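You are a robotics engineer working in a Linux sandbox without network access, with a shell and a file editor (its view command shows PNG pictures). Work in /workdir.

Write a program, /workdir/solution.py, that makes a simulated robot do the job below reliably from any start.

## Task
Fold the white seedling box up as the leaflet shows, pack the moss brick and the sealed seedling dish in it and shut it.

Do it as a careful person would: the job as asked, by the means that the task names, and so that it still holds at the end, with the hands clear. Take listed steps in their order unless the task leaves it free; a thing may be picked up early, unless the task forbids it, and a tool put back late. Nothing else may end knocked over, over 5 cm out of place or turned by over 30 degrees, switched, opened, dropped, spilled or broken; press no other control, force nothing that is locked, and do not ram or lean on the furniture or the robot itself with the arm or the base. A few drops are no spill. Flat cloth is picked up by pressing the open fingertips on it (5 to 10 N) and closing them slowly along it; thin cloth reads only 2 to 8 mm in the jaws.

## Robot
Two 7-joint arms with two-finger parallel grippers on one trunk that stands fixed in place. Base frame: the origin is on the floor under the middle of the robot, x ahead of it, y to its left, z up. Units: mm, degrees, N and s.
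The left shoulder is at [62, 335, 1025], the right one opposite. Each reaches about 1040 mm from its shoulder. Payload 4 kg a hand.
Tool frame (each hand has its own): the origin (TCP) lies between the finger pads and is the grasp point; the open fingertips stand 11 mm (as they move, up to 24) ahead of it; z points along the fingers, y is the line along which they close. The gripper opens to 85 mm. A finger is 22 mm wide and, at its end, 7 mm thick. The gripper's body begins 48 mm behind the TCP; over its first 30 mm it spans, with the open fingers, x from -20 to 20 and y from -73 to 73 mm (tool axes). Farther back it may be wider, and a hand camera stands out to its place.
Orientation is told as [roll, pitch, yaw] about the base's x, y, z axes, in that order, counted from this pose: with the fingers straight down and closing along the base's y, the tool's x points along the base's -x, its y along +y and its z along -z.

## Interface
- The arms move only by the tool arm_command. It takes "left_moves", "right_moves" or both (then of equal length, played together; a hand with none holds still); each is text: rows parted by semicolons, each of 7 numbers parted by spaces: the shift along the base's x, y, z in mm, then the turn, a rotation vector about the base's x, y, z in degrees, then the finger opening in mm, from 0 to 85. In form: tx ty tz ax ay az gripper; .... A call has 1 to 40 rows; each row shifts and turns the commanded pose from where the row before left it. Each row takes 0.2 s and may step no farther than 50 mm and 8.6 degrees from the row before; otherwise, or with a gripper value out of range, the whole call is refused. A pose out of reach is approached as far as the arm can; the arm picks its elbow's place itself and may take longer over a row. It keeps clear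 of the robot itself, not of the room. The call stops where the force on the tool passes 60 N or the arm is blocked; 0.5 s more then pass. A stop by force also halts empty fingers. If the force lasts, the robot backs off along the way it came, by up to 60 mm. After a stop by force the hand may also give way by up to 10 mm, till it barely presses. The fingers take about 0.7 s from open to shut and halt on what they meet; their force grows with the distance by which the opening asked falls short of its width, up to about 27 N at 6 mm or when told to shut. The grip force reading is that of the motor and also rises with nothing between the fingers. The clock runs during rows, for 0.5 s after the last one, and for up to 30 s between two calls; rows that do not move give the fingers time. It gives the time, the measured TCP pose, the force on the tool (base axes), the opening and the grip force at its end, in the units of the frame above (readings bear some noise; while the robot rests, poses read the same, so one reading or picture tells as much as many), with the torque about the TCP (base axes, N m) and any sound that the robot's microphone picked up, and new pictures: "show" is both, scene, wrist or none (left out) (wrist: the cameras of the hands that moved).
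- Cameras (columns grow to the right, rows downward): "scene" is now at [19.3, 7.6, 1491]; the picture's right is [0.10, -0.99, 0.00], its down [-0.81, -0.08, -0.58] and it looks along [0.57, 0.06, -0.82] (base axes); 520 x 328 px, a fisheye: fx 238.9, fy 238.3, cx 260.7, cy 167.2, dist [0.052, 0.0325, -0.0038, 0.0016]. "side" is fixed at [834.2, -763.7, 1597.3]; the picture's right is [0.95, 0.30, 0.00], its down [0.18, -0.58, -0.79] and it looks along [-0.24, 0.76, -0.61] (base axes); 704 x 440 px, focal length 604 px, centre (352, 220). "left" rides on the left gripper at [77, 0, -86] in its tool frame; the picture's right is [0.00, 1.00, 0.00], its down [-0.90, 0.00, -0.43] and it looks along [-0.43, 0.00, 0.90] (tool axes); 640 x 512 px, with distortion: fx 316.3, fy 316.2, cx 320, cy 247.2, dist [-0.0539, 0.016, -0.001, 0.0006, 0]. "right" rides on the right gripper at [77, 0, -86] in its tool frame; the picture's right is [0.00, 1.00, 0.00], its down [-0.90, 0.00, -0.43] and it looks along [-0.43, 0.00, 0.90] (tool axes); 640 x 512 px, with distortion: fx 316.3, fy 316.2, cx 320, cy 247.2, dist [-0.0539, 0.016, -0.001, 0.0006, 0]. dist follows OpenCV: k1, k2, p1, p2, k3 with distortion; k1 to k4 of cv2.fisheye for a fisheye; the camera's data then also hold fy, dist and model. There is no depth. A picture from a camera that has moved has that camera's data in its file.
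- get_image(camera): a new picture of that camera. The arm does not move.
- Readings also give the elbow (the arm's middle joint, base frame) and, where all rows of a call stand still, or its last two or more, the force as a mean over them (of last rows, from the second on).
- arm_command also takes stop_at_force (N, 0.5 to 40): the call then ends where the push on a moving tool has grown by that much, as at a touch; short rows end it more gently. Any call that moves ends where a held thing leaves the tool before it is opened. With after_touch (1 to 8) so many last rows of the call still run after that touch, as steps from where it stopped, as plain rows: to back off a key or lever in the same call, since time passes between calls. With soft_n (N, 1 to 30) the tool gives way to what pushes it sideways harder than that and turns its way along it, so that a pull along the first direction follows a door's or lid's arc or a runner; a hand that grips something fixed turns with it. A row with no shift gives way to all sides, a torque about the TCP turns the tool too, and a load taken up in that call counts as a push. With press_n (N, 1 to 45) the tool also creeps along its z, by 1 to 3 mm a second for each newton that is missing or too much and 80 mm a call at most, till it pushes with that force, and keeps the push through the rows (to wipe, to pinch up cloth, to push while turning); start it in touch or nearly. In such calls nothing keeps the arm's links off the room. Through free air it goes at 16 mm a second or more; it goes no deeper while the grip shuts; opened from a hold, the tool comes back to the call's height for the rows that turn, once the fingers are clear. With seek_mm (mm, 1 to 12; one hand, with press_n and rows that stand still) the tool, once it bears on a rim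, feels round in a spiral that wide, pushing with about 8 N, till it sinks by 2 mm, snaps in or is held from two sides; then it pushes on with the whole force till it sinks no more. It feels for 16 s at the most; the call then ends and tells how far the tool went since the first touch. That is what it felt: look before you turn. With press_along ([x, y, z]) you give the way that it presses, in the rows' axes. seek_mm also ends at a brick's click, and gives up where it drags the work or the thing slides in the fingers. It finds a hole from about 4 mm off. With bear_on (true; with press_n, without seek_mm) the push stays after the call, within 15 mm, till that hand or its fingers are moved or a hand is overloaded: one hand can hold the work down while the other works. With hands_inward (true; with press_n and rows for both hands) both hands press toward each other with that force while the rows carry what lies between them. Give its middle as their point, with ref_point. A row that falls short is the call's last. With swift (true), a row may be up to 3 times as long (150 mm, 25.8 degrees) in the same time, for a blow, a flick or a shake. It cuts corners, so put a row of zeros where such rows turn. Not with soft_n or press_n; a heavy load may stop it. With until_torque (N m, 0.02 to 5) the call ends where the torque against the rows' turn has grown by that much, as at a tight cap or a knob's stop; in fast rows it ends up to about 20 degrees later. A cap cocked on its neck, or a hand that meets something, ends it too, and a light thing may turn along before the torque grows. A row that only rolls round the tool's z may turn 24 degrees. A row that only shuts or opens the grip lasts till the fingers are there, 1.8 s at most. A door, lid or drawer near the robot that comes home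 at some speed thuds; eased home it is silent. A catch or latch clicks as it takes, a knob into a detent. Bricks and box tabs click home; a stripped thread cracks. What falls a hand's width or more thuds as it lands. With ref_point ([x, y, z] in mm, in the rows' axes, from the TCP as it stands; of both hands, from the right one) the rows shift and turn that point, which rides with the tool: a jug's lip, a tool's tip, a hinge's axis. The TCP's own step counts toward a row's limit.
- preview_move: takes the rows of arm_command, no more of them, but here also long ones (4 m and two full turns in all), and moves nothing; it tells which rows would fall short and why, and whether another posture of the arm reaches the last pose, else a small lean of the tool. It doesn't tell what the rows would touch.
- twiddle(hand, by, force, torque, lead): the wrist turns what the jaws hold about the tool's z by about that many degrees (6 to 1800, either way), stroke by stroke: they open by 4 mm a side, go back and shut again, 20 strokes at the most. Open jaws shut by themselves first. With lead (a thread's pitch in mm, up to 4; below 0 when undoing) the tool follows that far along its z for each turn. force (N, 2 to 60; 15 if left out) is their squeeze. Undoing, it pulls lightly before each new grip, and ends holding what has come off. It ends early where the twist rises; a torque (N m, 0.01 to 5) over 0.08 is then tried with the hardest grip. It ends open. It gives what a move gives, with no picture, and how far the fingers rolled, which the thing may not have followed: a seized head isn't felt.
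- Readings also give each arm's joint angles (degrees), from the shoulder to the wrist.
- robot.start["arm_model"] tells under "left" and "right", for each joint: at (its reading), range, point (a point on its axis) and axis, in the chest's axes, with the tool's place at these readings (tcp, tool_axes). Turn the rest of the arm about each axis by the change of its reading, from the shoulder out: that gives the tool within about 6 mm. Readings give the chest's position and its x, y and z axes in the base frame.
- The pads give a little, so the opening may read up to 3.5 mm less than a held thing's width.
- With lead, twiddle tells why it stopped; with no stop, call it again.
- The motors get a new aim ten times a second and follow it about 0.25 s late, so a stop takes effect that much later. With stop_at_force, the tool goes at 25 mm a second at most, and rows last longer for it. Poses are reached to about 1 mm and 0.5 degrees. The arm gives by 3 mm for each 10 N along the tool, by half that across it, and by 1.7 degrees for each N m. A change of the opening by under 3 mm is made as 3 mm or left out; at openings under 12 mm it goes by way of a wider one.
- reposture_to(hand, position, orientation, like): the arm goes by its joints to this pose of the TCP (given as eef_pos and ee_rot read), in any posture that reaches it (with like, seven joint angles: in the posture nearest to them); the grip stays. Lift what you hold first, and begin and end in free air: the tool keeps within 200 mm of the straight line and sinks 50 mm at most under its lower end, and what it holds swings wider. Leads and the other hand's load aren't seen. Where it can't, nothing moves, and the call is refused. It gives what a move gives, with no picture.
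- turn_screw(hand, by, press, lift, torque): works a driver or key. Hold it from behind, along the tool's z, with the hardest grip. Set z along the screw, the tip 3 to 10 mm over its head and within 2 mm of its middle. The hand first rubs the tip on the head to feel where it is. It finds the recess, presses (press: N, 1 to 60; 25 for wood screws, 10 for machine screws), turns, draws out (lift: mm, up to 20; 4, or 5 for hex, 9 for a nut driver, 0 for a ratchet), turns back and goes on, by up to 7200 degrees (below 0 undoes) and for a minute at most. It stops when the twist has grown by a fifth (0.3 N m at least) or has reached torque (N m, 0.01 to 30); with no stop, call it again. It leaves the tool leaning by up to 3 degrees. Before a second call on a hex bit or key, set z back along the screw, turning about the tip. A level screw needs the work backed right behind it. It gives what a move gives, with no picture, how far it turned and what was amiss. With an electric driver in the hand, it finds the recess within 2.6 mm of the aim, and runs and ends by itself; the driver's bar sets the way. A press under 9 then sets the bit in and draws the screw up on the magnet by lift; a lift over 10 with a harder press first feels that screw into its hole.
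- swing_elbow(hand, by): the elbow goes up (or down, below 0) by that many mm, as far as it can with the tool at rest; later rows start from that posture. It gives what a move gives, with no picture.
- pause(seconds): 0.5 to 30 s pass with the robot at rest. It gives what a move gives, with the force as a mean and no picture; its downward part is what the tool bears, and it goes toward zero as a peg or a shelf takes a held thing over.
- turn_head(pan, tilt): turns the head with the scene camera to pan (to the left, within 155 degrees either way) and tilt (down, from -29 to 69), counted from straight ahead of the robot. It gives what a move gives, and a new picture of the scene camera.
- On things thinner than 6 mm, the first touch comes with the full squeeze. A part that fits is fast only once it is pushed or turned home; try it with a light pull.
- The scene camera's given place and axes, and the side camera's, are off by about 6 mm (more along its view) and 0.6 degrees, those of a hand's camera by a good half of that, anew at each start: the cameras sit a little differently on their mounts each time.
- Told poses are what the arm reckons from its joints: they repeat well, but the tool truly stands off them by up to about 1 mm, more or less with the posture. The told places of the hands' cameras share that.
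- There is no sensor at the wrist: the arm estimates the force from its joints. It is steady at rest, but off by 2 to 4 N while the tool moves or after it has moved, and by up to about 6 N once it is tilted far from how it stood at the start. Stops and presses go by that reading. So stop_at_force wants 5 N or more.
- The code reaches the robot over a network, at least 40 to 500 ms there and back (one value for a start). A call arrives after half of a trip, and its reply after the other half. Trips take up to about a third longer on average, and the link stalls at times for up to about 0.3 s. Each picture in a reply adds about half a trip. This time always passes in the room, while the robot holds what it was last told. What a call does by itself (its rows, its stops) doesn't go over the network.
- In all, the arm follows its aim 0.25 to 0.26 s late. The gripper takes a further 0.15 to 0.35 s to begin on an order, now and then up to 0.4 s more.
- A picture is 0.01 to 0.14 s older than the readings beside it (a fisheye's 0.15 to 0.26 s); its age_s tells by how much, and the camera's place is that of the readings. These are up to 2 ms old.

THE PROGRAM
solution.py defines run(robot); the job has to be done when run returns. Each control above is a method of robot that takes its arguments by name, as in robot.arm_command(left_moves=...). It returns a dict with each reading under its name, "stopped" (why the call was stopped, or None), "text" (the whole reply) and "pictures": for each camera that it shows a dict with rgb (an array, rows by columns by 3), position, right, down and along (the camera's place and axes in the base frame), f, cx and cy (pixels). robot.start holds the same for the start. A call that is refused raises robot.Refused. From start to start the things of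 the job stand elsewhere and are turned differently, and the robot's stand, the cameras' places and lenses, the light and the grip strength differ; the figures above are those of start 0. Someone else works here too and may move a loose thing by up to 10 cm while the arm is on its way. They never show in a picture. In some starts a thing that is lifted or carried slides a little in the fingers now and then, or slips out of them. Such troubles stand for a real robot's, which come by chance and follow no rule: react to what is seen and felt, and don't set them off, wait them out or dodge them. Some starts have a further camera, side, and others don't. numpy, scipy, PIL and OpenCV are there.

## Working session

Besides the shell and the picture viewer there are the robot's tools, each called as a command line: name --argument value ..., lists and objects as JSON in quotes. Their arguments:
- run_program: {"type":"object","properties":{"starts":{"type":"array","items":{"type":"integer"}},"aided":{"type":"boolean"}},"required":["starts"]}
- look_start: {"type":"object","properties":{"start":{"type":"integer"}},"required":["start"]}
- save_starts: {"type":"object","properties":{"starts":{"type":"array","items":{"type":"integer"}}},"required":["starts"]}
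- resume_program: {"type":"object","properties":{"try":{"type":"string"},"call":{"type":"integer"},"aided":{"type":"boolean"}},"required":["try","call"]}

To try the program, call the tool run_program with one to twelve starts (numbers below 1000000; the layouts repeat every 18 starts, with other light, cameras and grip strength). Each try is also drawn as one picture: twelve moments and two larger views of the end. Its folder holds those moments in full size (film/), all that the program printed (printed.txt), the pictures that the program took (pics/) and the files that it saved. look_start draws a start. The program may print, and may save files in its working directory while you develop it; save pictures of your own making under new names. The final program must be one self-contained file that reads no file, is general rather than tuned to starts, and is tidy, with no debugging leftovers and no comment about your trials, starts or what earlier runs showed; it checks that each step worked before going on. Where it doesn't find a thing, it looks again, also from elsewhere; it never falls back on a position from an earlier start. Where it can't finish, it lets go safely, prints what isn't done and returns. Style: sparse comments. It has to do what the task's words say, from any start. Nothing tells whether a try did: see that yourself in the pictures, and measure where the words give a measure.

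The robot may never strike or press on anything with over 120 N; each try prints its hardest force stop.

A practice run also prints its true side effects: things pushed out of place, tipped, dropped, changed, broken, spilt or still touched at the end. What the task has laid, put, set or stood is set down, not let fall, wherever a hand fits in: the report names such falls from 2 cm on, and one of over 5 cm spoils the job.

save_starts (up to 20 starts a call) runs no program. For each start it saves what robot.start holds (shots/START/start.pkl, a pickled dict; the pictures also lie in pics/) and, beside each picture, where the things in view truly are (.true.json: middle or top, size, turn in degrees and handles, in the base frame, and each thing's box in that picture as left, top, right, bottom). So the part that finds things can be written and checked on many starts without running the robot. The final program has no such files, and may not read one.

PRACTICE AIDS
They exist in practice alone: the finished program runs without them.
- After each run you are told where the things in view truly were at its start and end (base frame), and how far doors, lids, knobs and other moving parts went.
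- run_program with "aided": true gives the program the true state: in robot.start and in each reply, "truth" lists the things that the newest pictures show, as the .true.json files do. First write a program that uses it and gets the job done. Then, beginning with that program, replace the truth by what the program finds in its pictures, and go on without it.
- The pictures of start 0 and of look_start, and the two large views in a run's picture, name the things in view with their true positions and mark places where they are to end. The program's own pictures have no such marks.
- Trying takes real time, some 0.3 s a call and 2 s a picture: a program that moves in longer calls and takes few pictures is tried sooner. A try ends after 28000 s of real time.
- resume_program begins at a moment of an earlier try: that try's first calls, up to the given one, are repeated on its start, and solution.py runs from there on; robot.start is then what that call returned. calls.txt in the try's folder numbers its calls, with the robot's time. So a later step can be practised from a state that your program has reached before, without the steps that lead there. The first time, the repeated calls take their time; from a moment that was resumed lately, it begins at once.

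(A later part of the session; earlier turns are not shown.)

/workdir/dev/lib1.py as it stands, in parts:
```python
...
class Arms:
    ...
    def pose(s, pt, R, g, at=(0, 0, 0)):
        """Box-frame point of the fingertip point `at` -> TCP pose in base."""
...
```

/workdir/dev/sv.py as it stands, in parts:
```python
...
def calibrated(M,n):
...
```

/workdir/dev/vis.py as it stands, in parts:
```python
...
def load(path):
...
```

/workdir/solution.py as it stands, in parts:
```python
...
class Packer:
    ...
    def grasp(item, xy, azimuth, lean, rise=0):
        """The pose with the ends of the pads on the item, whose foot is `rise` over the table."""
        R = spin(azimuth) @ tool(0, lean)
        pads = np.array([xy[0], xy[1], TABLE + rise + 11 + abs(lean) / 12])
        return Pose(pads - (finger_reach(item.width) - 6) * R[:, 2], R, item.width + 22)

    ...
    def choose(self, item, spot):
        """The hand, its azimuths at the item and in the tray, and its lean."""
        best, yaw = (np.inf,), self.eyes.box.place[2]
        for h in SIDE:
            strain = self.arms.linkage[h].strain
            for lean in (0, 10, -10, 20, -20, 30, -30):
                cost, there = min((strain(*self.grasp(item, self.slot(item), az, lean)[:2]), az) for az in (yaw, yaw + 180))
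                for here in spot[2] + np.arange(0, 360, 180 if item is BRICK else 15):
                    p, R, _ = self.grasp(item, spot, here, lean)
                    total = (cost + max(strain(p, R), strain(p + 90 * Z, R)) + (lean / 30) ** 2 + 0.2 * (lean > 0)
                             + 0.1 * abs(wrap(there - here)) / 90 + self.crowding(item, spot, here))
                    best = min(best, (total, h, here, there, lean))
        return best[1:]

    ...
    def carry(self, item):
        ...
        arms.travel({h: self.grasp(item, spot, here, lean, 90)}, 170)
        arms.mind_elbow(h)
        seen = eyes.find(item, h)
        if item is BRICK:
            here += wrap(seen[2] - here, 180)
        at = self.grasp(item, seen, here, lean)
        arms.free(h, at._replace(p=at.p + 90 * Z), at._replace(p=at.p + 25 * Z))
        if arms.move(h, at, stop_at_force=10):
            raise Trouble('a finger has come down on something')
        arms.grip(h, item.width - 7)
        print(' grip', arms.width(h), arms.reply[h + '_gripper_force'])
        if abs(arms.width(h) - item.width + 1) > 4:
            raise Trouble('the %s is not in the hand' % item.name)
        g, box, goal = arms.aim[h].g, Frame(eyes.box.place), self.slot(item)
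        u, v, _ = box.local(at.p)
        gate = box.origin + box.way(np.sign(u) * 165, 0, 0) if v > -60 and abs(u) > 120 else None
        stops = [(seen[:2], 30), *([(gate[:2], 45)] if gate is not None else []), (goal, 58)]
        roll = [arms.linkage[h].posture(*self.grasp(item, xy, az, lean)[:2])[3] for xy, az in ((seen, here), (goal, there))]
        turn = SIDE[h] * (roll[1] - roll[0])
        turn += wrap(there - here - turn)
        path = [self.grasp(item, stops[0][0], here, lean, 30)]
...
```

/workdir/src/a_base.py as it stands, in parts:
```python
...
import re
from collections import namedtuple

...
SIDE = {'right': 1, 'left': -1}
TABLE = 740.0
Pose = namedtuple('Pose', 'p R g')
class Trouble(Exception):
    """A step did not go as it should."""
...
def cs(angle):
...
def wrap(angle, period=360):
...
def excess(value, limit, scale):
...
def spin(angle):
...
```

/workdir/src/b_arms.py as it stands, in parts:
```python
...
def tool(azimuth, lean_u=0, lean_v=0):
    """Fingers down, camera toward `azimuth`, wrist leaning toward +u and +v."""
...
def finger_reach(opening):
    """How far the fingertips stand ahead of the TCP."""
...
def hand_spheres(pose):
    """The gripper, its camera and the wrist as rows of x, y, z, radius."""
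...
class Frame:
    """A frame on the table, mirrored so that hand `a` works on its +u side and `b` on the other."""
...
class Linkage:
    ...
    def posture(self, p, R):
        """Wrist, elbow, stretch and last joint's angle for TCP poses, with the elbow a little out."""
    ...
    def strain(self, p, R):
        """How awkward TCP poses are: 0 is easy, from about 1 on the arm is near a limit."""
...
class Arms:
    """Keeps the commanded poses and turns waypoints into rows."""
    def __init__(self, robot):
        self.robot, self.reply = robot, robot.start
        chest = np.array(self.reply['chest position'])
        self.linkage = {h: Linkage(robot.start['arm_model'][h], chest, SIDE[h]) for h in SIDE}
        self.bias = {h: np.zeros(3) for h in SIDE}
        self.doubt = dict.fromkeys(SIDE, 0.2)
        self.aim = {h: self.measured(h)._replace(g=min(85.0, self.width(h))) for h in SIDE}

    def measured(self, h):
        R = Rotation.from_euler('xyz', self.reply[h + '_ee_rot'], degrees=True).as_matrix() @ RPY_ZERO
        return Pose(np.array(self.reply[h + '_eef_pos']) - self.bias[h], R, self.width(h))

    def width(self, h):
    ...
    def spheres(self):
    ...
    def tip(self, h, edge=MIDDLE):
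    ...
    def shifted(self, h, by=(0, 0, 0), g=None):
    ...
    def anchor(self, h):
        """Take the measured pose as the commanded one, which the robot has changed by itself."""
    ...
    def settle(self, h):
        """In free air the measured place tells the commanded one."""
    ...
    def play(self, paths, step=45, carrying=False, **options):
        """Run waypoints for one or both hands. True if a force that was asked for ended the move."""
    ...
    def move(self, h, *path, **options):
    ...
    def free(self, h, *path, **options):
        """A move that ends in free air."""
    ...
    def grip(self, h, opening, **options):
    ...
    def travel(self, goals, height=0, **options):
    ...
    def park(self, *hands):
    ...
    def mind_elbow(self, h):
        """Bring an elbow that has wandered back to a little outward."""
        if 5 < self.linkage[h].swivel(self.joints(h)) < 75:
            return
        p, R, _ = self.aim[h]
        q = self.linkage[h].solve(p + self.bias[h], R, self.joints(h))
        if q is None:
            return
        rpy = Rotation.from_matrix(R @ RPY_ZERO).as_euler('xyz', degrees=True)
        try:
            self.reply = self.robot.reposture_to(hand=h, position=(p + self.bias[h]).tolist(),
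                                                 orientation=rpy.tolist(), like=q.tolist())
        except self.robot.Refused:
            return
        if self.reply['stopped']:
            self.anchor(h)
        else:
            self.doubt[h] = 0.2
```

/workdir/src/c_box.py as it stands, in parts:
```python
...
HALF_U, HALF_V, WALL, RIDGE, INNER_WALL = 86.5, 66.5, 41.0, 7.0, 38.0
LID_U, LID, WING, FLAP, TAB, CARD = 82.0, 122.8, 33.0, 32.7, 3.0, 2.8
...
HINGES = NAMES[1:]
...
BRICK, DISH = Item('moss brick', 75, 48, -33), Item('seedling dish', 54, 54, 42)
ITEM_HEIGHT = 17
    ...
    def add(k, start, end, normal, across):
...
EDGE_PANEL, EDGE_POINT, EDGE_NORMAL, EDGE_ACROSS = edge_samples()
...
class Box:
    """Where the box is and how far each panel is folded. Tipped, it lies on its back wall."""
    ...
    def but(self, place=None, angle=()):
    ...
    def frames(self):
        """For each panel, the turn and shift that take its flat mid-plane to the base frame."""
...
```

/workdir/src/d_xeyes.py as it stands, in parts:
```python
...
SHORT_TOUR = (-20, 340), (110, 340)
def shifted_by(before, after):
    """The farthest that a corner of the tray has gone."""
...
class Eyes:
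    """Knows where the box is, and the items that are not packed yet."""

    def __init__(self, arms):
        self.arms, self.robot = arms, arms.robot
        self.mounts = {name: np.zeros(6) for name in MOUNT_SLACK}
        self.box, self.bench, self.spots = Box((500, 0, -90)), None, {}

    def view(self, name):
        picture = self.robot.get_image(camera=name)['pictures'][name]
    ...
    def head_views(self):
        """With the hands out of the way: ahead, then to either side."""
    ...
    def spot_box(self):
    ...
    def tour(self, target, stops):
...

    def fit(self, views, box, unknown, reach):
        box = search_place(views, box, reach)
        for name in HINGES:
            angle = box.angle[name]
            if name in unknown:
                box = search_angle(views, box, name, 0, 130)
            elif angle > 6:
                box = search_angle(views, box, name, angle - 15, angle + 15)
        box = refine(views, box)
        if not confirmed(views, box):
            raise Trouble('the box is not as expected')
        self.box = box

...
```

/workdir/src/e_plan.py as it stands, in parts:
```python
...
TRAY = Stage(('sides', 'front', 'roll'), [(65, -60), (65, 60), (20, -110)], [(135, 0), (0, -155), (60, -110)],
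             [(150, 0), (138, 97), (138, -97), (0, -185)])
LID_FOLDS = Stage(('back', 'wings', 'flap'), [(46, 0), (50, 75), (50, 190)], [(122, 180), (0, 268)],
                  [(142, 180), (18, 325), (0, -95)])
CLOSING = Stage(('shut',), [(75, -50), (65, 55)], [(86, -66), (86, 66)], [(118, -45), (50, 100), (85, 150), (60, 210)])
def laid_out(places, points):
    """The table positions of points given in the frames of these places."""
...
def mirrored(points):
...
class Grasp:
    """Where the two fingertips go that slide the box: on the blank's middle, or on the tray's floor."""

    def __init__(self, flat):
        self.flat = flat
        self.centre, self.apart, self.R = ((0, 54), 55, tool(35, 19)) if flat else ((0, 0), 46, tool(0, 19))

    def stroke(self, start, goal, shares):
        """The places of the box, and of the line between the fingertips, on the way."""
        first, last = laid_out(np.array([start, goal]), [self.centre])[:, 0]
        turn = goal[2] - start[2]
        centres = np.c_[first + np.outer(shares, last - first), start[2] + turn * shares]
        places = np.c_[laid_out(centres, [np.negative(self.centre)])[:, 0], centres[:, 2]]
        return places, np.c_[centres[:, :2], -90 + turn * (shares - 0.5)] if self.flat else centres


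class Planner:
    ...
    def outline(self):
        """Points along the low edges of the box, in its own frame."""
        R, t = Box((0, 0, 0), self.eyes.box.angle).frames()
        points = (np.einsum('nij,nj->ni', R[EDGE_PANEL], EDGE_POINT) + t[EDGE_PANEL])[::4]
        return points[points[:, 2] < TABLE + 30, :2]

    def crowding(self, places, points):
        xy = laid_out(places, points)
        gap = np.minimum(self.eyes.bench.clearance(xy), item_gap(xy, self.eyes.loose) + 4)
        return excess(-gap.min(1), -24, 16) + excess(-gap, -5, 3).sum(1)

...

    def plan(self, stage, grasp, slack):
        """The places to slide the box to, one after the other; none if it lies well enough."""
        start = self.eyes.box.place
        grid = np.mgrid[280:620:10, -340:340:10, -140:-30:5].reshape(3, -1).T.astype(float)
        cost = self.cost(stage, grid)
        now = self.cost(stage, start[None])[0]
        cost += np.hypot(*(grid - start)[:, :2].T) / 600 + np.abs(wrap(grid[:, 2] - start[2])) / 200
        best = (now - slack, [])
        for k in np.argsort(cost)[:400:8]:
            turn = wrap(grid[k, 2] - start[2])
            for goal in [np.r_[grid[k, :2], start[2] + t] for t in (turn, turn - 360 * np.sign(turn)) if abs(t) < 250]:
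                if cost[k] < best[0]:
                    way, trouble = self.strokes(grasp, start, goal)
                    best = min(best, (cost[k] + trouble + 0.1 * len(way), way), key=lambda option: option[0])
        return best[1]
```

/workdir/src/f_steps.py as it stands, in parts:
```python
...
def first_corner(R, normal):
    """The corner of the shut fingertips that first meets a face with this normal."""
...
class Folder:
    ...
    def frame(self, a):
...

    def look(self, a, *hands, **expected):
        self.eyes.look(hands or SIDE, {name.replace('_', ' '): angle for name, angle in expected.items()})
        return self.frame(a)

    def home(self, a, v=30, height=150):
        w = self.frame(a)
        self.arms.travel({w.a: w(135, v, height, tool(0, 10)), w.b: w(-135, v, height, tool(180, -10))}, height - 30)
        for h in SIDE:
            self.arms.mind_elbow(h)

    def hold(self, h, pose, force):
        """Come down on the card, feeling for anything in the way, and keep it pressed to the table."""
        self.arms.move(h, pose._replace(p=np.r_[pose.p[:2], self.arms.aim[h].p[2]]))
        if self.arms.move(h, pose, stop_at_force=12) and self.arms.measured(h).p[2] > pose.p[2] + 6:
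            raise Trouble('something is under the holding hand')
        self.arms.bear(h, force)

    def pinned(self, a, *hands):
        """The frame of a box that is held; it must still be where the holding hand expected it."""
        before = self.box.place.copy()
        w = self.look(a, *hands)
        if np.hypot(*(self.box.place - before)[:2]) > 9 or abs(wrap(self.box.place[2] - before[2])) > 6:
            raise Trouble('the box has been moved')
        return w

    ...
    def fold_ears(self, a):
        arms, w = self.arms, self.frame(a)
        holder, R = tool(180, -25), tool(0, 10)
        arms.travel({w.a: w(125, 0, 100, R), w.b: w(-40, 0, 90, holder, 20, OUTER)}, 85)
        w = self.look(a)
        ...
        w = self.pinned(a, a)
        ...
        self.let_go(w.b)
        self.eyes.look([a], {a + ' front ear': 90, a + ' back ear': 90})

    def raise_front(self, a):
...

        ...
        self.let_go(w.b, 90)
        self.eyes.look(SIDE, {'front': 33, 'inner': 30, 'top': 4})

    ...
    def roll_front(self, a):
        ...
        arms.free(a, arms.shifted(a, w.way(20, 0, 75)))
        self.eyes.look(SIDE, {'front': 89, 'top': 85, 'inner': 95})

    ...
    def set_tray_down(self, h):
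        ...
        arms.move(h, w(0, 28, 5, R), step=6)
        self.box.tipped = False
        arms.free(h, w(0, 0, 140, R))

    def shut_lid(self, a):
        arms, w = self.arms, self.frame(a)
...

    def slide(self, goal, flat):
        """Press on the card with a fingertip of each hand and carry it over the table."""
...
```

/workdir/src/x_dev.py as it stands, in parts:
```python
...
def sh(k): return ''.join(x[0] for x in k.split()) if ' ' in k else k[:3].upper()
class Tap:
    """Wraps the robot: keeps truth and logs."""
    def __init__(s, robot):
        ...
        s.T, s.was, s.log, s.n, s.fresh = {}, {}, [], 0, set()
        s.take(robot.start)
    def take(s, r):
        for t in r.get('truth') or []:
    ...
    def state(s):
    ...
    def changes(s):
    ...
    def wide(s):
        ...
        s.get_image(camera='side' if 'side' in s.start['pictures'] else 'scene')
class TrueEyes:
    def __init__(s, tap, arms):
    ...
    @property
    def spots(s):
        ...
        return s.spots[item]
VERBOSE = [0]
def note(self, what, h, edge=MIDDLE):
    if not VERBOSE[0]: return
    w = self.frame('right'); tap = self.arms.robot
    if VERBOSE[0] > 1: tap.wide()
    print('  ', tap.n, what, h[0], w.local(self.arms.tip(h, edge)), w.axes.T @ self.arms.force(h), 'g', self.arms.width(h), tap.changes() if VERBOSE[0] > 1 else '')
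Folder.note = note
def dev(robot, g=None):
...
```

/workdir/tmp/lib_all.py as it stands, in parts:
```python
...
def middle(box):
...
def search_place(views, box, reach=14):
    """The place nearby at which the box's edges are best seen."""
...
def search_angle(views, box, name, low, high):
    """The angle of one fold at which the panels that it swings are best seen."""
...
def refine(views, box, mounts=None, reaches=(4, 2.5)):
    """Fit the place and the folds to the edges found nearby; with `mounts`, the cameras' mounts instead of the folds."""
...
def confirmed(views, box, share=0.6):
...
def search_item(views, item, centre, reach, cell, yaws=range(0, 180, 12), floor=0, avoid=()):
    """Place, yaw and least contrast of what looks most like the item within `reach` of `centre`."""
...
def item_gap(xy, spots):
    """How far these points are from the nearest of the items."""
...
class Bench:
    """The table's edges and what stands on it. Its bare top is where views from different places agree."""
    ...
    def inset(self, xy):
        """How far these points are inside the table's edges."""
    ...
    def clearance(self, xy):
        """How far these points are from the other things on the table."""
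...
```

View /workdir/tmp/a.png

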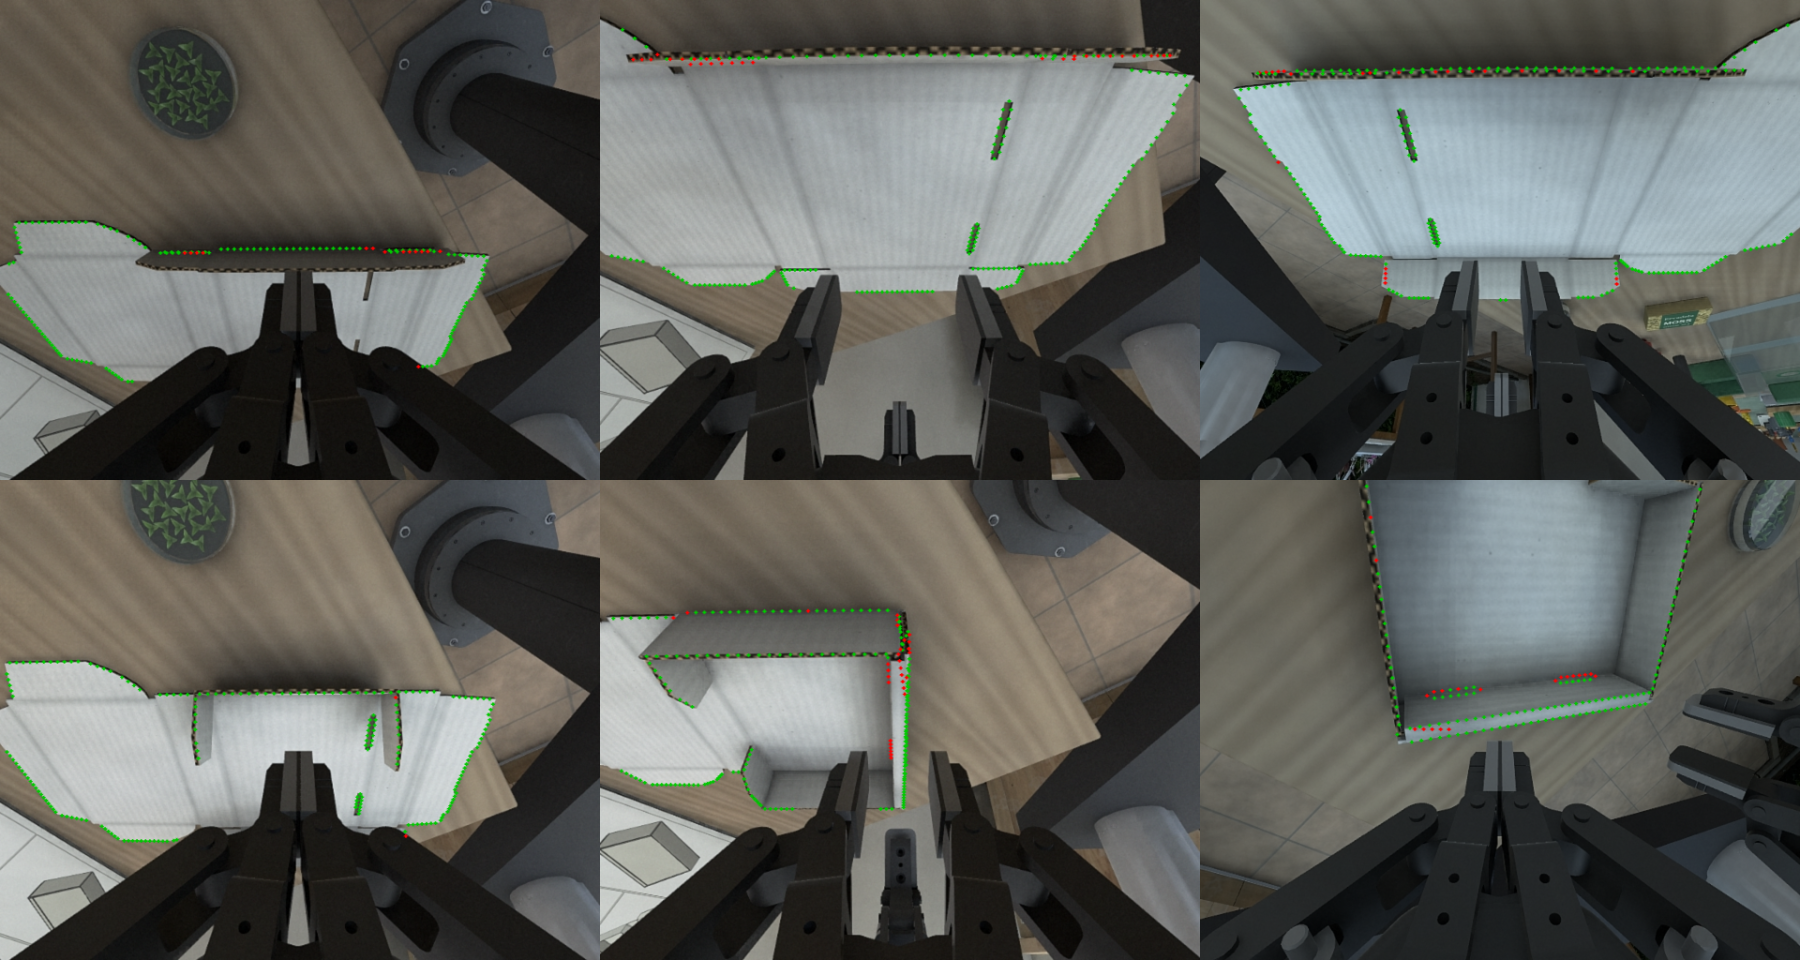

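```bash
cd /workdir && python3 - <<'E'
p='src/f_steps.py'; s=open(p).read()
i=s.index('    def slide(self, goal, flat):')
s=s[:i]+'''    def slide(self, goal):
        """Press on the card with a fingertip of each hand and carry it over the table."""
        arms, start, grasp = self.arms, self.box.place, Grasp(self.box)
        count = int(max(np.hypot(*(goal - start)[:2]) / 9, abs(goal[2] - start[2]) / 4)) + 2
        lines = grasp.stroke(start, goal, np.linspace(0, 1, count))[1]
        corner = first_corner(grasp.R, Z) * [1, grasp.flat, 1]

        def at(h, line, z):
            return Frame(line, h)(grasp.apart, 0, z, grasp.R, 0, corner)

        arms.travel({h: at(h, lines[0], 90) for h in SIDE}, 85 if grasp.flat else self.box.height() + 15)
        self.pinned('right')
        level = {}
        for h in SIDE:
            arms.move(h, at(h, lines[0], 20))
            touched = arms.move(h, at(h, lines[0], -8), stop_at_force=6)
            level[h] = arms.measured(h).p[2] - at(h, lines[0], 0).p[2]
            self.note('touch %.1f' % level[h], h)
            if not touched or level[h] > 9:
                raise Trouble('the card is not lying on the table')
        arms.play({h: [at(h, line, level[h] - 2.5) for line in (lines[0], *lines, lines[-1])] for h in SIDE})
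        arms.play({h: [at(h, lines[-1], 20), at(h, lines[-1], 100)] for h in SIDE})
        for h in SIDE:
            arms.settle(h)
        self.box.place = np.r_[goal[:2], wrap(goal[2])]
        self.look('right')
'''
s=s.replace('''        before = self.box.place.copy()
        w = self.look(a, *hands)
        if np.hypot(*(self.box.place - before)[:2]) > 9 or abs(wrap(self.box.place[2] - before[2])) > 6:''','''        before = self.box
        w = self.look(a, *hands)
        if shifted_by(before, self.box) > 14:''')
i=s.index('    def home(self'); j=s.index('    def hold(self')
s=s[:i]+s[j:]
s=s.replace('''    def look(self, a, *hands, **expected):
        self.eyes.look(hands or SIDE, {name.replace('_', ' '): angle for name, angle in expected.items()})
''','''    def look(self, a, *hands):
        self.eyes.look(hands or SIDE, {})
''')
s=s.replace("{a + ' front ear': 90, a + ' back ear': 90}","{a + ' side': 57, a + ' front ear': 87, a + ' back ear': 87}")
s=s.replace("{'front': 33, 'inner': 30, 'top': 4}","{'front': 32, 'inner': 20}")
s=s.replace("{'front': 89, 'top': 85, 'inner': 95}","{'front': 89, 'top': 90, 'inner': 89}")
s=s.replace('''        self.box.tipped = False
        arms.free(h, w(0, 0, 140, R))
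''','''        self.box.tipped = False
        arms.free(h, w(0, 0, 140, R))
        self.look(h, h)
''')
open(p,'w').write(s)

p='src/e_plan.py'; s=open(p).read()
s=s.replace('''on the blank's middle, or on the tray's floor."""

    def __init__(self, flat):
        self.flat = flat
        self.centre, self.apart, self.R = ((0, 54), 55, tool(35, 19)) if flat else ((0, 0), 46, tool(0, 19))
''','''on the blank's middle, the tray's floor or the lid."""

    def __init__(self, box):
        self.flat = box.height() < 20
        self.centre = (0, 54 if self.flat else 180 * box.tipped)
        self.apart, self.R = (55, tool(35, 19)) if self.flat else (46, tool(0, 19))
''')
s=s.replace('''    def plan(self, stage, grasp, slack):''','''    def plan(self, stage, slack):''').replace('''        start = self.eyes.box.place
        grid''','''        start, grasp = self.eyes.box.place, Grasp(self.eyes.box)
        grid''')
s=s.replace("item_gap(xy, self.eyes.loose)","item_gap(xy, self.eyes.loose())")
s=s.replace('''        R, t = Box((0, 0, 0), self.eyes.box.angle).frames()
        points = (np.einsum('nij,nj->ni', R[EDGE_PANEL], EDGE_POINT) + t[EDGE_PANEL])[::4]
''','''        points = self.eyes.box.but((0, 0, 0)).edges()[::4]
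''')
open(p,'w').write(s)

p='src/c_box.py'; s=open(p).read()
s=s.rstrip('\n')+'''

    def edges(self):
        R, t = self.frames()
        return np.einsum('nij,nj->ni', R[EDGE_PANEL], EDGE_POINT) + t[EDGE_PANEL]

    def height(self):
        return self.edges()[:, 2].max() - TABLE

    def outside_tray(self, xy):
        """How far these points are outside the walls."""
        return (np.abs((xy - self.place[:2]) @ spin(self.place[2])[:2, :2]) - [HALF_U, HALF_V]).max(-1)
'''
open(p,'w').write(s)

p='src/b_arms.py'; s=open(p).read()
s=s.replace("        self.bias = {h: np.zeros(3) for h in SIDE}\n","").replace(" - self.bias[h]","").replace("(p + self.bias[h]).tolist()","p.tolist()").replace("p + self.bias[h]","p")
s=s.replace('''hand=h, position=p.tolist(),
                                                 orientation''','''hand=h, position=p.tolist(), orientation''')
open(p,'w').write(s)

p='src/d_xeyes.py'; s=open(p).read()
i=s.index('    def fit(self')
s=s[:i]+'''    def fit(self, views, box, ranges):
        box = search_place(views, box)
        for name, (low, high) in ranges.items():
            box = search_angle(views, box, name, low, high)
        box = refine(views, box)
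        if not confirmed(views, box):
            raise Trouble('the box is not as expected')
        self.box = box

    def look(self, hands, expected):
        """Measure the box anew. `expected` has the angles that some folds should have by now."""
        ranges = {name: (min(angle, self.box.angle[name]) - 12, angle + 12) for name, angle in expected.items()}
        self.box = self.box.but(angle=expected)
        self.fit([self.view(h) for h in hands], self.box, ranges)

    def relocate(self):
        _, box = self.spot_box()
        self.fit(self.tour(middle(box), SHORT_TOUR), box, dict.fromkeys(HINGES, (0, 105)))

    def loose(self):
        return {item: spot for item, spot in self.spots.items() if item not in self.packed}

    def search(self, views, item, reach, cell):
        spot, others = self.spots[item], [spot for other, spot in self.spots.items() if other is not item]
        floor = CARD * (self.box.outside_tray(spot[:2]) < 0)
        spot, _ = search_item(views, item, spot, reach, cell, floor=floor, avoid=others)
        return search_item(views, item, spot, 2 * cell, 1.5, spot[2] + np.arange(-8, 9, 2), floor)

    def find(self, item, h):
        """Measure an item from the hand above it. If it is gone, look for it from several places."""
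        spot, contrast = self.search([self.view(h)], item, 24, 3)
        if contrast > 0.25:
            self.spots[item] = spot
            return spot
        views = [next(self.head_views()), *self.tour(np.r_[self.spots[item][:2], TABLE], SHORT_TOUR)]
        for reach in (170, 600):
            spot, contrast = self.search(views, item, reach, 4)
            if contrast > 0.1:
                self.spots[item] = spot
                break
        raise Trouble('the %s was not where it had been' % item.name)
'''
s=s.replace("self.box, self.bench, self.spots = Box((500, 0, -90)), None, {}","self.box, self.bench = Box((500, 0, -90)), None\n        self.spots, self.packed = {}, set()").replace('"""Knows where the box is, and the items that are not packed yet."""','"""Knows where the box and the items are."""')
open(p,'w').write(s)
E
cat > src/f_zpack.py <<'E'


# ---------------------------------------------------------------- packing

THINGS_HEIGHT = 110
LOW, OVER_WALL = 24, 52  # heights at which an item is carried


class Packer:
    def __init__(self, arms, eyes):
        self.arms, self.eyes = arms, eyes

    @staticmethod
    def grasp(item, xy, azimuth, lean, rise=0):
        """The pose with the ends of the pads on the item, whose foot is `rise` over the table."""
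        R = spin(azimuth) @ tool(0, lean)
        pads = np.array([xy[0], xy[1], TABLE + rise + 11 + abs(lean) / 12])
        return Pose(pads - (finger_reach(item.width) - 6) * R[:, 2], R, item.width + 22)

    def slot(self, item):
        return laid_out(self.eyes.box.place[None], [(item.slot, 2)])[0, 0]

    def fits(self, item, spot):
        """Whether the item lies where the lid's wings and flap pass it."""
        rim = np.array([cs(t) for t in range(0, 360, 45)]) * item.width / 2
        if item is BRICK:
            rim = mirrored([(item.length / 2, s * item.width / 2) for s in (-1, 1)])
        box = self.eyes.box
        local = (laid_out(spot[None], rim)[0] - box.place[:2]) @ spin(box.place[2])[:2, :2]
        return np.all(np.abs(local - [0, 2]) < [77, 50])

    def crowding(self, item, spheres):
        """How near these spheres come to the other things, the other item and the card."""
        xy, radius = spheres[:, :2], spheres[:, 3]
        low = spheres[:, 2] - radius - TABLE
        others = {other: spot for other, spot in self.eyes.spots.items() if other is not item}
        gap = np.minimum(np.maximum(self.eyes.bench.clearance(xy) - radius, low - THINGS_HEIGHT),
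                         np.maximum(item_gap(xy, others) - radius, low - ITEM_HEIGHT) + 4)
        card = self.eyes.box.edges()[::3]
        to_card = np.linalg.norm(spheres[:, None, :3] - card, axis=2).min(1) - radius
        return excess(-min(gap.min(), to_card.min() + 4), -6, 10)

    def choose(self, item):
        """The hand, its azimuths at the item and in the tray, and its lean."""
        spot, yaw, options = self.eyes.spots[item], self.eyes.box.place[2], []

        def cost(h, xy, azimuth, lean):
            p, R, _ = pose = self.grasp(item, xy, azimuth, lean)
            return self.arms.linkage[h].strain(np.array([p, p + 90 * Z]), R).max() + self.crowding(item, hand_spheres(pose))

        for h in SIDE:
            for lean in (0, 10, -10, 20, -20, 30, -30):
                placing, there = min((cost(h, self.slot(item), azimuth, lean), azimuth) for azimuth in (yaw, yaw + 180))
                for here in spot[2] + np.arange(0, 360, 180 if item is BRICK else 20):
                    total = placing + cost(h, spot, here, lean) + (lean / 30) ** 2 + abs(wrap(there - here)) / 900
                    options.append((total, h, here, there, lean))
        return min(options)[1:]

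    def route(self, item, h, here, there, lean):
        """A low way to the slot, round the lid and the other things."""
        box, start, goal = self.eyes.box, self.eyes.spots[item][:2], self.slot(item)
        rolls = [self.arms.linkage[h].posture(*self.grasp(item, xy, azimuth, lean)[:2])[3]
                 for xy, azimuth in ((start, here), (goal, there))]
        turn = SIDE[h] * (rolls[1] - rolls[0])
        turn += wrap(there - here - turn)
        shares, options = np.linspace(0, 1, 21), []
        for via in [(start + goal) / 2, *laid_out(box.place[None], mirrored([(170, 0), (220, 80), (150, -130), (60, -160)]))[0]]:
            lengths = np.cumsum([0, np.linalg.norm(via - start), np.linalg.norm(goal - via)])
            way = np.transpose([np.interp(shares * lengths[2], lengths, axis) for axis in zip(start, via, goal)])
            rises = np.clip(OVER_WALL + 55 - box.outside_tray(way), LOW, OVER_WALL)
            path = [self.grasp(item, xy, here + turn * share, lean, rise) for xy, share, rise in zip(way, shares, rises)]
            cost = max(self.crowding(item, hand_spheres(pose)) + self.arms.linkage[h].strain(pose.p, pose.R) for pose in path)
            cost += excess(-self.eyes.bench.clearance(way).min(), -45, 10) + excess(-self.eyes.bench.inset(way).min(), 0, 40)
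            options.append((cost + lengths[2] / 500, path))
        return min(options, key=lambda option: option[0])[1]

    def take(self, item, h, pose):
        arms = self.arms
        arms.free(h, pose._replace(p=pose.p + 90 * Z), pose._replace(p=pose.p + 25 * Z))
        if arms.move(h, pose, stop_at_force=10):
            raise Trouble('a finger has come down on something')
        arms.grip(h, item.width - 7)
        self.note('grip', h)
        if abs(arms.width(h) - item.width + 1) > 4:
            raise Trouble('the %s is not in the hand' % item.name)

    def carry(self, h, path, **options):
        g = self.arms.aim[h].g
        return self.arms.move(h, *[pose._replace(g=g) for pose in path], step=25, carrying=True, **options)

    def set_down(self, item, h, pose):
        self.carry(h, [pose._replace(p=pose.p - 2 * Z)], stop_at_force=6)
        self.note('down', h)
        self.arms.grip(h, item.width + 12)
        self.arms.free(h, self.arms.shifted(h, 100 * Z))

    def pack(self, item):
        arms, eyes = self.arms, self.eyes
        h, here, there, lean = self.choose(item)
        print('  ', h, here, there, lean)
        arms.park(Frame((0, 0, 0), h).b)
        arms.travel({h: self.grasp(item, eyes.spots[item], here, lean, 90)}, 170)
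        arms.mind_elbow(h)
        spot = eyes.find(item, h)
        if item is BRICK:
            here += wrap(spot[2] - here, 180)
        origin = self.grasp(item, spot, here, lean, CARD * (eyes.box.outside_tray(spot[:2]) < 0))
        path = self.route(item, h, here, there, lean)
        self.take(item, h, origin)
        try:
            self.carry(h, path)
            eyes.look([h], {})
        except Trouble:
            if arms.width(h) > item.width - 5:
                nearest = np.argmin([np.linalg.norm(pose.p - arms.aim[h].p) for pose in path])
                self.carry(h, path[nearest::-1])
                self.set_down(item, h, origin)
            else:
                eyes.spots[item][:2] = arms.tip(h)[:2]
            raise
        there += wrap(eyes.box.place[2] - there, 180)
        self.carry(h, [self.grasp(item, self.slot(item), there, lean, OVER_WALL)] * 2)
        self.note('over', h)
        eyes.spots[item] = np.r_[self.slot(item), there]
        self.set_down(item, h, self.grasp(item, self.slot(item), there, lean))
        if self.fits(item, eyes.find(item, h)):
            eyes.packed.add(item)
E
cat > src/g_job.py <<'E'


# ---------------------------------------------------------------- the job

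Step = namedtuple('Step', 'what stage action argument')
ATTEMPTS, SETBACKS = 4, 12


class Job:
    def __init__(self, robot):
        self.arms = Arms(robot)
        self.eyes = Eyes(self.arms)
        self.planner, self.folder, self.packer = (kind(self.arms, self.eyes) for kind in (Planner, Folder, Packer))

    def remaining(self):
        """The steps that the box and the items, as last seen, still need."""
        box, angle, folder, role = self.eyes.box, self.eyes.box.angle, self.folder, self.planner.role
        if angle['front'] < 78 or angle['top'] + angle['inner'] < 160:
            for h in SIDE:
                if angle[h + ' side'] < 45:
                    yield Step('fold up the %s side' % h, TRAY, folder.fold_side, h)
            for h in SIDE:
                if min(angle[h + ' front ear'], angle[h + ' back ear']) < 78:
                    yield Step('fold in the %s ears' % h, TRAY, folder.fold_ears, h)
            if angle['front'] < 18:
                yield Step('raise the front wall', TRAY, folder.raise_front, role('front'))
            yield Step('lock the front wall', TRAY, folder.roll_front, role('roll'))
        on_lid = [Step('fold in the %s wing' % h, LID_FOLDS, folder.fold_wing, h) for h in SIDE if angle[h + ' wing'] < 82]
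        if angle['flap'] < 30:
            on_lid.append(Step('fold in the flap', LID_FOLDS, folder.fold_flap, role('flap')))
        if angle['back'] < 22 or on_lid and not box.tipped:
            yield Step('raise the back wall', LID_FOLDS, folder.raise_back, role('back'))
        yield from on_lid
        if box.tipped:
            yield Step('set the tray down', None, folder.set_tray_down, role('back'))
        for item in (BRICK, DISH):
            if item not in self.eyes.packed:
                yield Step('pack the ' + item.name, CLOSING, self.packer.pack, item)
        if angle['back'] + angle['lid'] < 172:
            yield Step('shut the lid', CLOSING, folder.shut_lid, role('shut'))

    def arrange(self, stage):
        """Slide the box to where the arms and the table suit this stage."""
        for slack in (0.3, 0.5, 0.8, 1.2, 2):
            way = self.planner.plan(stage, slack)
            if not way:
                return
            self.folder.slide(way[0])

    def withdraw(self):
        """Let go, rise straight off the work and park."""
        for h in SIDE:
            self.arms.anchor(h)
            opening = min(85, self.arms.width(h) + 14)
            self.arms.grip(h, opening)
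            self.arms.free(h, self.arms.shifted(h, 20 * Z), self.arms.shifted(h, max(20, TABLE + 200 - self.arms.aim[h].p[2]) * Z))
        self.arms.park(*SIDE)

    def work(self, attempts):
        """Do step after step, until all is done or one has been tried too often."""
        arranged = None
        while step := next(self.remaining(), None):
            if step.stage not in (None, arranged):
                arranged = step.stage
                self.arrange(arranged)
                continue
            attempts[step.what] += 1
            if attempts[step.what] > ATTEMPTS:
                return
            self.note(step)
            step.action(step.argument)

    def run(self):
        attempts = Counter()
        for setback in range(SETBACKS):
            try:
                if setback:
                    self.withdraw()
                if self.eyes.bench is None:
                    self.eyes.survey()
                elif setback:
                    self.eyes.relocate()
                self.work(attempts)
                break
            except (Trouble, self.arms.robot.Refused) as trouble:
                print('Setback:', trouble)
        try:
            self.withdraw()
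        except (Trouble, self.arms.robot.Refused) as trouble:
            print('The hands are not clear:', trouble)
        left = [step.what for step in self.remaining()]
        print('Not done: ' + ', '.join(left) if left else 'The box is folded, packed and shut.')
E
sed -i 's/^from collections import namedtuple/from collections import Counter, namedtuple/' src/a_base.py
python3 - <<'E'
p='/workdir/src/x_dev.py'; s=open(p).read()
i=s.index('class TrueEyes:'); j=s.index('VERBOSE = [0]')
s=s[:i]+'''ITEMN = {BRICK: 'moss brick', DISH: 'sealed seedling dish'}
def enc(v): return dict(name=v.name, spheres=v.spheres, picture={**v.picture, 'rgb': cv2.imencode('.png', v.picture['rgb'])[1]})
def pack_box(b): return (b.place.copy(), dict(b.angle), b.tipped)
def dump(**rec):
    with open('looks2.pkl', 'ab') as f: pickle.dump(rec, f)
TRUST = [False]
class DevEyes(Eyes):
    """The real eyes, checked against the truth if there is one."""
    def view(s, name):
        if s.robot.n != getattr(s, 'last', -1): s.robot.fresh = set()
        v = super().view(name); s.last = s.robot.n
        return v
    def truth(s, need=()):
        tap = s.robot
        if not tap.aided: return None
        if not tap.fresh >= {''} | set(need): tap.wide()
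        pl, tp, ang = tap.state()
        return Box(pl, {k: ang.get(k, s.box.angle[k]) for k in HINGES}, tp)
    def fit(s, views, box, ranges):
        err = None
        try: super().fit(views, box, ranges)
        except Trouble as e: err = e
        T = s.truth(ranges)
        dump(kind='fit', n=s.robot.n, views=[enc(v) for v in views], mounts=s.mounts, prior=pack_box(box), ranges=ranges, got=pack_box(s.box), true=T and pack_box(T), fresh=set(s.robot.fresh), err=err and str(err))
        if T:
            d = shifted_by(T, s.box); bad = {sh(k): (round(s.box.angle[k]), round(T.angle[k])) for k in HINGES if abs(s.box.angle[k] - T.angle[k]) > 7 and k in s.robot.fresh}
            c = s.robot.changes() if VERBOSE[0] or ranges else ''
            if err or d > 4 or bad or c: print('  ', s.robot.n, c, *(['| ERR', err] if err else []), *(['| off', s.box.place - T.place] if d > 4 else []), *(['|', bad] if bad else []))
            if not TRUST[0]:
                if shifted_by(T, box) > 25 and err: raise err
                if err or d > 4 or bad: s.box = T
                return
        elif VERBOSE[0]: print('  ', s.robot.n, s.box.place, {sh(k): round(s.box.angle[k]) for k in ranges})
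        if err: raise err
    def survey(s):
        super().survey()
        T = s.truth(ITEMN.values())
        with open('state.pkl', 'wb') as f: pickle.dump(dict(mounts=s.mounts, bench=s.bench.__dict__, spots={i.name: v for i, v in s.spots.items()}), f)
        if T: print('survey', s.box.place, s.box.place - T.place, *[s.spots[i][:2] - s.robot.T[k]['centre'][:2] for i, k in ITEMN.items()])
    def search(s, views, item, reach, cell):
        spot, contrast = super().search(views, item, reach, cell)
        t = s.robot.T.get(ITEMN[item])
        dump(kind='item', n=s.robot.n, views=[enc(v) for v in views], mounts=s.mounts, item=item.name, prior={i.name: v.copy() for i, v in s.spots.items()}, reach=reach, cell=cell, box=pack_box(s.box), true=t, got=spot)
        print('  ', s.robot.n, item.name, spot, '%.2f' % contrast, *(['off', spot[:2] - t['centre'][:2], '%.0f' % wrap(spot[2] - t['yaw'], 180), 'z %.0f' % (t['centre'][2] - TABLE)] if t else []))
        return spot, contrast
'''+s[j:]
i=s.index('Folder.note = note')
s=s[:i]+'''Folder.note = Packer.note = note
Job.note = lambda s, step: print(s.arms.robot.n, '%.0fs' % s.arms.reply['clock'], step.what, step.argument if isinstance(step.argument, str) else '', s.eyes.box.place.round())
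def dev(robot, state=None):
    tap = Tap(robot); J = Job(tap)
    J.eyes.__class__ = DevEyes
    for h in SIDE:
        if J.arms.aim[h].g < 2: J.arms.aim[h] = J.arms.aim[h]._replace(g=0)
    if state:
        import base64, zlib
        S = pickle.loads(zlib.decompress(base64.b85decode(state)))
        E = J.eyes; E.mounts = S['mounts']; E.bench = Bench.__new__(Bench); E.bench.__dict__.update(S['bench']); E.bench.room = np.float32(E.bench.room)
        tap.wide(); E.box = E.truth()
        E.spots = {i: np.array([*tap.T[k]['centre'][:2], tap.T[k]['yaw']]) if k in tap.T else S['spots'][i.name] for i, k in ITEMN.items()}
        E.packed = {i for i in E.spots if J.packer.fits(i, E.spots[i])}
    return J
'''
s=s.replace("        s.take(robot.start)\n","        s.take(robot.start); s.aided = 'truth' in robot.start\n")
s=s.replace("w = self.frame('right'); tap = self.arms.robot","w = Frame(self.eyes.box.place); tap = self.arms.robot")
open(p,'w').write(s)
E
cat > dev/st.py <<'E'
import sys,pickle,zlib,base64,numpy as np
S=pickle.load(open(f'/workdir/runs/{sys.argv[1]}/state.pkl','rb')); S['bench']['room']=np.uint8(S['bench']['room'].clip(0,120))
print('STATE = %r'%base64.b85encode(zlib.compress(pickle.dumps(S))))
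E
./mk.sh <<'E'
def run(robot):
    dev(robot).run()
E
python3 -m pyflakes solution.py; python3 -c "import sys; print(sys.version)"
```

```text
3.13.15 (main, Aug  5 2026, 12:25:43) [GCC 15.3.0]
python3.13: No module named pyflakes
```

```bash
cd /workdir && cat > dev/mock.py <<'E'
import sys, pickle, json, glob, importlib.util, numpy as np, time
sys.path.insert(0,'/workdir/dev'); import sv
from scipy.spatial.transform import Rotation as Rot
spec=importlib.util.spec_from_file_location('sol','/workdir/solution.py'); M=importlib.util.module_from_spec(spec); spec.loader.exec_module(M)
class Robot:
    class Refused(Exception): pass
    def __init__(s,n):
        s.start=pickle.load(open(f'/workdir/shots/{n%18}/start.pkl','rb'))
        s.r=dict(s.start); s.A=M.Arms(s); s.rows=0
    def upd(s,h,p,R,g):
        s.r[h+'_eef_pos']=list(p); s.r[h+'_ee_rot']=list(Rot.from_matrix(R@M.RPY_ZERO).as_euler('xyz',degrees=True))
        s.r[h+'_grip_width']=max(g,9.2) if g<1 and p[2]<800 else g+6 if g in (41,47) else g
        _,_,st,roll=s.A.linkage[h].posture(p,R)
        s.r[h+'_joint angles']=list(s.r[h+'_joint angles'][:6])+[roll]
        if st>720 or abs(roll)>170: print('  mock:',h,'stretch %.0f roll %.0f'%(st,roll),p.round())
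    def arm_command(s,**kw):
        s.r['stopped']=None
        for h in ('left','right'):
            if h+'_moves' in kw:
                rows=np.array([[float(x) for x in r.split()] for r in kw[h+'_moves'].split(';')])
                assert len(rows)<=40 and np.linalg.norm(rows[:,:3],axis=1).max()<=50 and np.linalg.norm(rows[:,3:6],axis=1).max()<=8.6 and 0<=rows[:,6].min() and rows[:,6].max()<=85
                p=np.array(s.r[h+'_eef_pos']); R=Rot.from_euler('xyz',s.r[h+'_ee_rot'],degrees=True).as_matrix()@M.RPY_ZERO
                for r in rows: p=p+r[:3]; R=Rot.from_rotvec(r[3:6],degrees=True).as_matrix()@R
                if kw.get('stop_at_force')==6 and rows[-1,6]==0: s.r['stopped']='as much as was asked'; p[2]+=10
                s.upd(h,p,R,rows[-1,6])
        json.dumps(kw); s.r['clock']+=0.2*len(rows)+0.5
        return dict(s.r)
    def __getattr__(s,k): return lambda **kw: (json.dumps(kw),dict(s.r))[1]
import os; os.chdir('/tmp')
for n in map(int,sys.argv[1:]):
    def survey(E):
        V,E.box=sv.calibrated(M,n); T=V[-1].picture['things']
        E.spots={i:np.r_[T[k]['centre'][:2],T[k]['yaw']] for i,k in ((M.BRICK,'moss brick'),(M.DISH,'sealed seedling dish'))}
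        E.bench=M.Bench(V,E.box,E.spots); E.arms.park(*M.SIDE)
    def look(E,hands,expected): E.box=E.box.but(angle=expected)
    M.Eyes.survey=survey; M.Eyes.look=look; M.Eyes.relocate=lambda E:None; M.Eyes.find=lambda E,i,h:E.spots[i]
    t0=time.time(); print('==',n); M.run(Robot(n)); print('%.0fs cpu'%(time.time()-t0))
E
python3 dev/mock.py 19 16
```

```text
== 19
22 41s fold up the right side right [530. 100. -85.]
32 59s fold up the left side left [530. 100. -85.]
42 75s fold in the right ears right [530. 100. -85.]
50 89s fold in the left ears left [530. 100. -85.]
58 104s raise the front wall right [530. 100. -85.]
79 126s lock the front wall right [530. 100. -85.]
119 174s raise the back wall right [420. 150. -85.]
125 188s fold in the right wing right [420. 150. -85.]
135 207s fold in the left wing left [420. 150. -85.]
145 224s fold in the flap right [420. 150. -85.]
  mock: left stretch 722 roll -23 [703. 193. 852.]
156 243s set the tray down right [420. 150. -85.]
167 261s pack the moss brick  [440. 120. -85.]
   right 29.0 95.0 -30
177 280s pack the seedling dish  [440. 120. -85.]
   right 95.0 95.0 0
187 298s shut the lid right [440. 120. -85.]
The box is folded, packed and shut.
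21s cpu
== 16
17 30s fold up the right side right [ 470. -250.  -35.]
28 53s fold up the left side left [ 470. -250.  -35.]
38 69s fold in the right ears right [ 470. -250.  -35.]
46 84s fold in the left ears left [ 470. -250.  -35.]
54 98s raise the front wall right [ 470. -250.  -35.]
75 126s lock the front wall right [ 470. -250.  -35.]
108 161s raise the back wall right [ 470. -250.  -35.]
114 176s fold in the right wing right [ 470. -250.  -35.]
124 199s fold in the left wing left [ 470. -250.  -35.]
134 217s fold in the flap right [ 470. -250.  -35.]
145 240s set the tray down right [ 470. -250.  -35.]
149 249s pack the moss brick  [ 470. -250.  -35.]
   right 49.0 -35.0 10
161 267s pack the seedling dish  [ 470. -250.  -35.]
   right 326.0 -35.0 0
173 283s shut the lid right [ 470. -250.  -35.]
  mock: right stretch 413 roll -172 [ 461. -298.  806.]
The box is folded, packed and shut.
19s cpu
```

run_program --starts '[13]' --aided true

```text
start 13: the program ran to its end; ended at 606 s after 254 calls; force stops 0; side effects: none; picture: runs/068_start13/film.png
truly, at the start (base frame, mm): white seedling box middle [478.0, 129.0, 741.0], turned -78.0 degrees; moss brick middle [712.0, -54.0, 748.0], turned 27.0 degrees; white seedling box inside top [479.0, 129.0, 743.0], turned -78.0 degrees; sealed seedling dish middle [546.0, -74.0, 748.0], turned 115.0 degrees; white seedling box right side middle [500.0, 24.0, 741.0], turned to 0.0 degrees (shut 90.0, open 0.0); red vent plug middle [728.0, -170.0, 750.0], turned 135.0 degrees; white seedling box right front ear middle [413.0, 6.0, 741.0], turned to -0.0 degrees (shut 90.0, open 0.0); white seedling box left side middle [456.0, 234.0, 741.0], turned to 0.0 degrees (shut 90.0, open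 0.0); white seedling box right back ear middle [584.0, 42.0, 741.0], turned to 0.0 degrees (shut 90.0, open 0.0); white seedling box left back ear middle [541.0, 251.0, 741.0], turned to 0.0 degrees (shut 90.0, open 0.0); white seedling box left front ear middle [369.0, 216.0, 741.0], turned to -0.0 degrees (shut 90.0, open 0.0); white seedling box back wall middle [563.0, 147.0, 741.0], turned to -0.0 degrees (shut 90.0, open 0.0); red vent plug middle [774.0, -216.0, 750.0], turned 135.0 degrees; white seedling box left lid wing middle [626.0, 259.0, 741.0], turned to 0.0 degrees (shut 90.0, open 0.0); white seedling box front wall middle [392.0, 111.0, 741.0], turned to -0.0 degrees (shut 90.0, open 0.0); white seedling box right lid wing middle [666.0, 69.0, 741.0], turned to 0.0 degrees (shut 90.0, open 0.0)
truly, at the end (base frame, mm): white seedling box middle [478.0, 129.0, 741.0], turned -78.0 degrees; moss brick middle [712.0, -54.0, 748.0], turned 27.0 degrees; white seedling box inside top [479.0, 129.0, 743.0], turned -78.0 degrees; sealed seedling dish middle [546.0, -74.0, 748.0], turned 115.0 degrees; white seedling box left side middle [456.0, 234.0, 741.0], turned to 0.0 degrees (shut 90.0, open 0.0); white seedling box left front ear middle [369.0, 216.0, 741.0], turned to -0.0 degrees (shut 90.0, open 0.0); white seedling box left back ear middle [541.0, 251.0, 741.0], turned to 0.0 degrees (shut 90.0, open 0.0); white seedling box left lid wing middle [626.0, 259.0, 741.0], turned to 0.0 degrees (shut 90.0, open 0.0); white seedling box front wall middle [392.0, 111.0, 741.0], turned to -0.0 degrees (shut 90.0, open 0.0); white seedling box wall top middle [369.0, 106.0, 741.0], turned to -0.0 degrees (shut 90.0, open 0.0); white seedling box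 back wall middle [563.0, 147.0, 741.0], turned to -0.0 degrees (shut 90.0, open 0.0); white seedling box inner wall middle [346.0, 102.0, 741.0], turned to 0.0 degrees (shut 90.0, open 0.0); white seedling box lid middle [643.0, 163.0, 741.0], turned to -0.0 degrees (shut 90.0, open 0.0)
truly, parts that move: white seedling box right side turns from 90 (shut) to 0 (open) degrees: 0 at the start, 0 to 0 on the way, 0 at the end; white seedling box right front ear turns from 90 (shut) to 0 (open) degrees: -0 at the start, -0 to -0 on the way, -0 at the end; white seedling box left side turns from 90 (shut) to 0 (open) degrees: 0 at the start, 0 to 0 on the way, 0 at the end; white seedling box right back ear turns from 90 (shut) to 0 (open) degrees: 0 at the start, 0 to 0 on the way, 0 at the end; white seedling box left back ear turns from 90 (shut) to 0 (open) degrees: 0 at the start, 0 to 0 on the way, 0 at the end; white seedling box left front ear turns from 90 (shut) to 0 (open) degrees: -0 at the start, -0 to -0 on the way, -0 at the end; white seedling box back wall turns from 90 (shut) to 0 (open) degrees: -0 at the start, -0 to -0 on the way, -0 at the end; white seedling box left lid wing turns from 90 (shut) to 0 (open) degrees: 0 at the start, 0 to 0 on the way, 0 at the end
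Setback: the box has been moved
Setback: the box has been moved
Setback: the box has been moved
Setback: the box has been moved
Setback: the box has been moved
Setback: the box has been moved
Setback: the box has been moved
Setback: the box has been moved
Setback: the box has been moved
Setback: the box has been moved
Setback: the box has been moved
Setback: the box has been moved
Not done: fold up the right side, fold up the left side, fold in the right ears, fold in the left ears, raise the front wall, lock the front wall, raise the back wall, fold in the right wing, fold in the left wing, fold in the flap, pack the moss brick, pack the seedling dish, shut the lid
```

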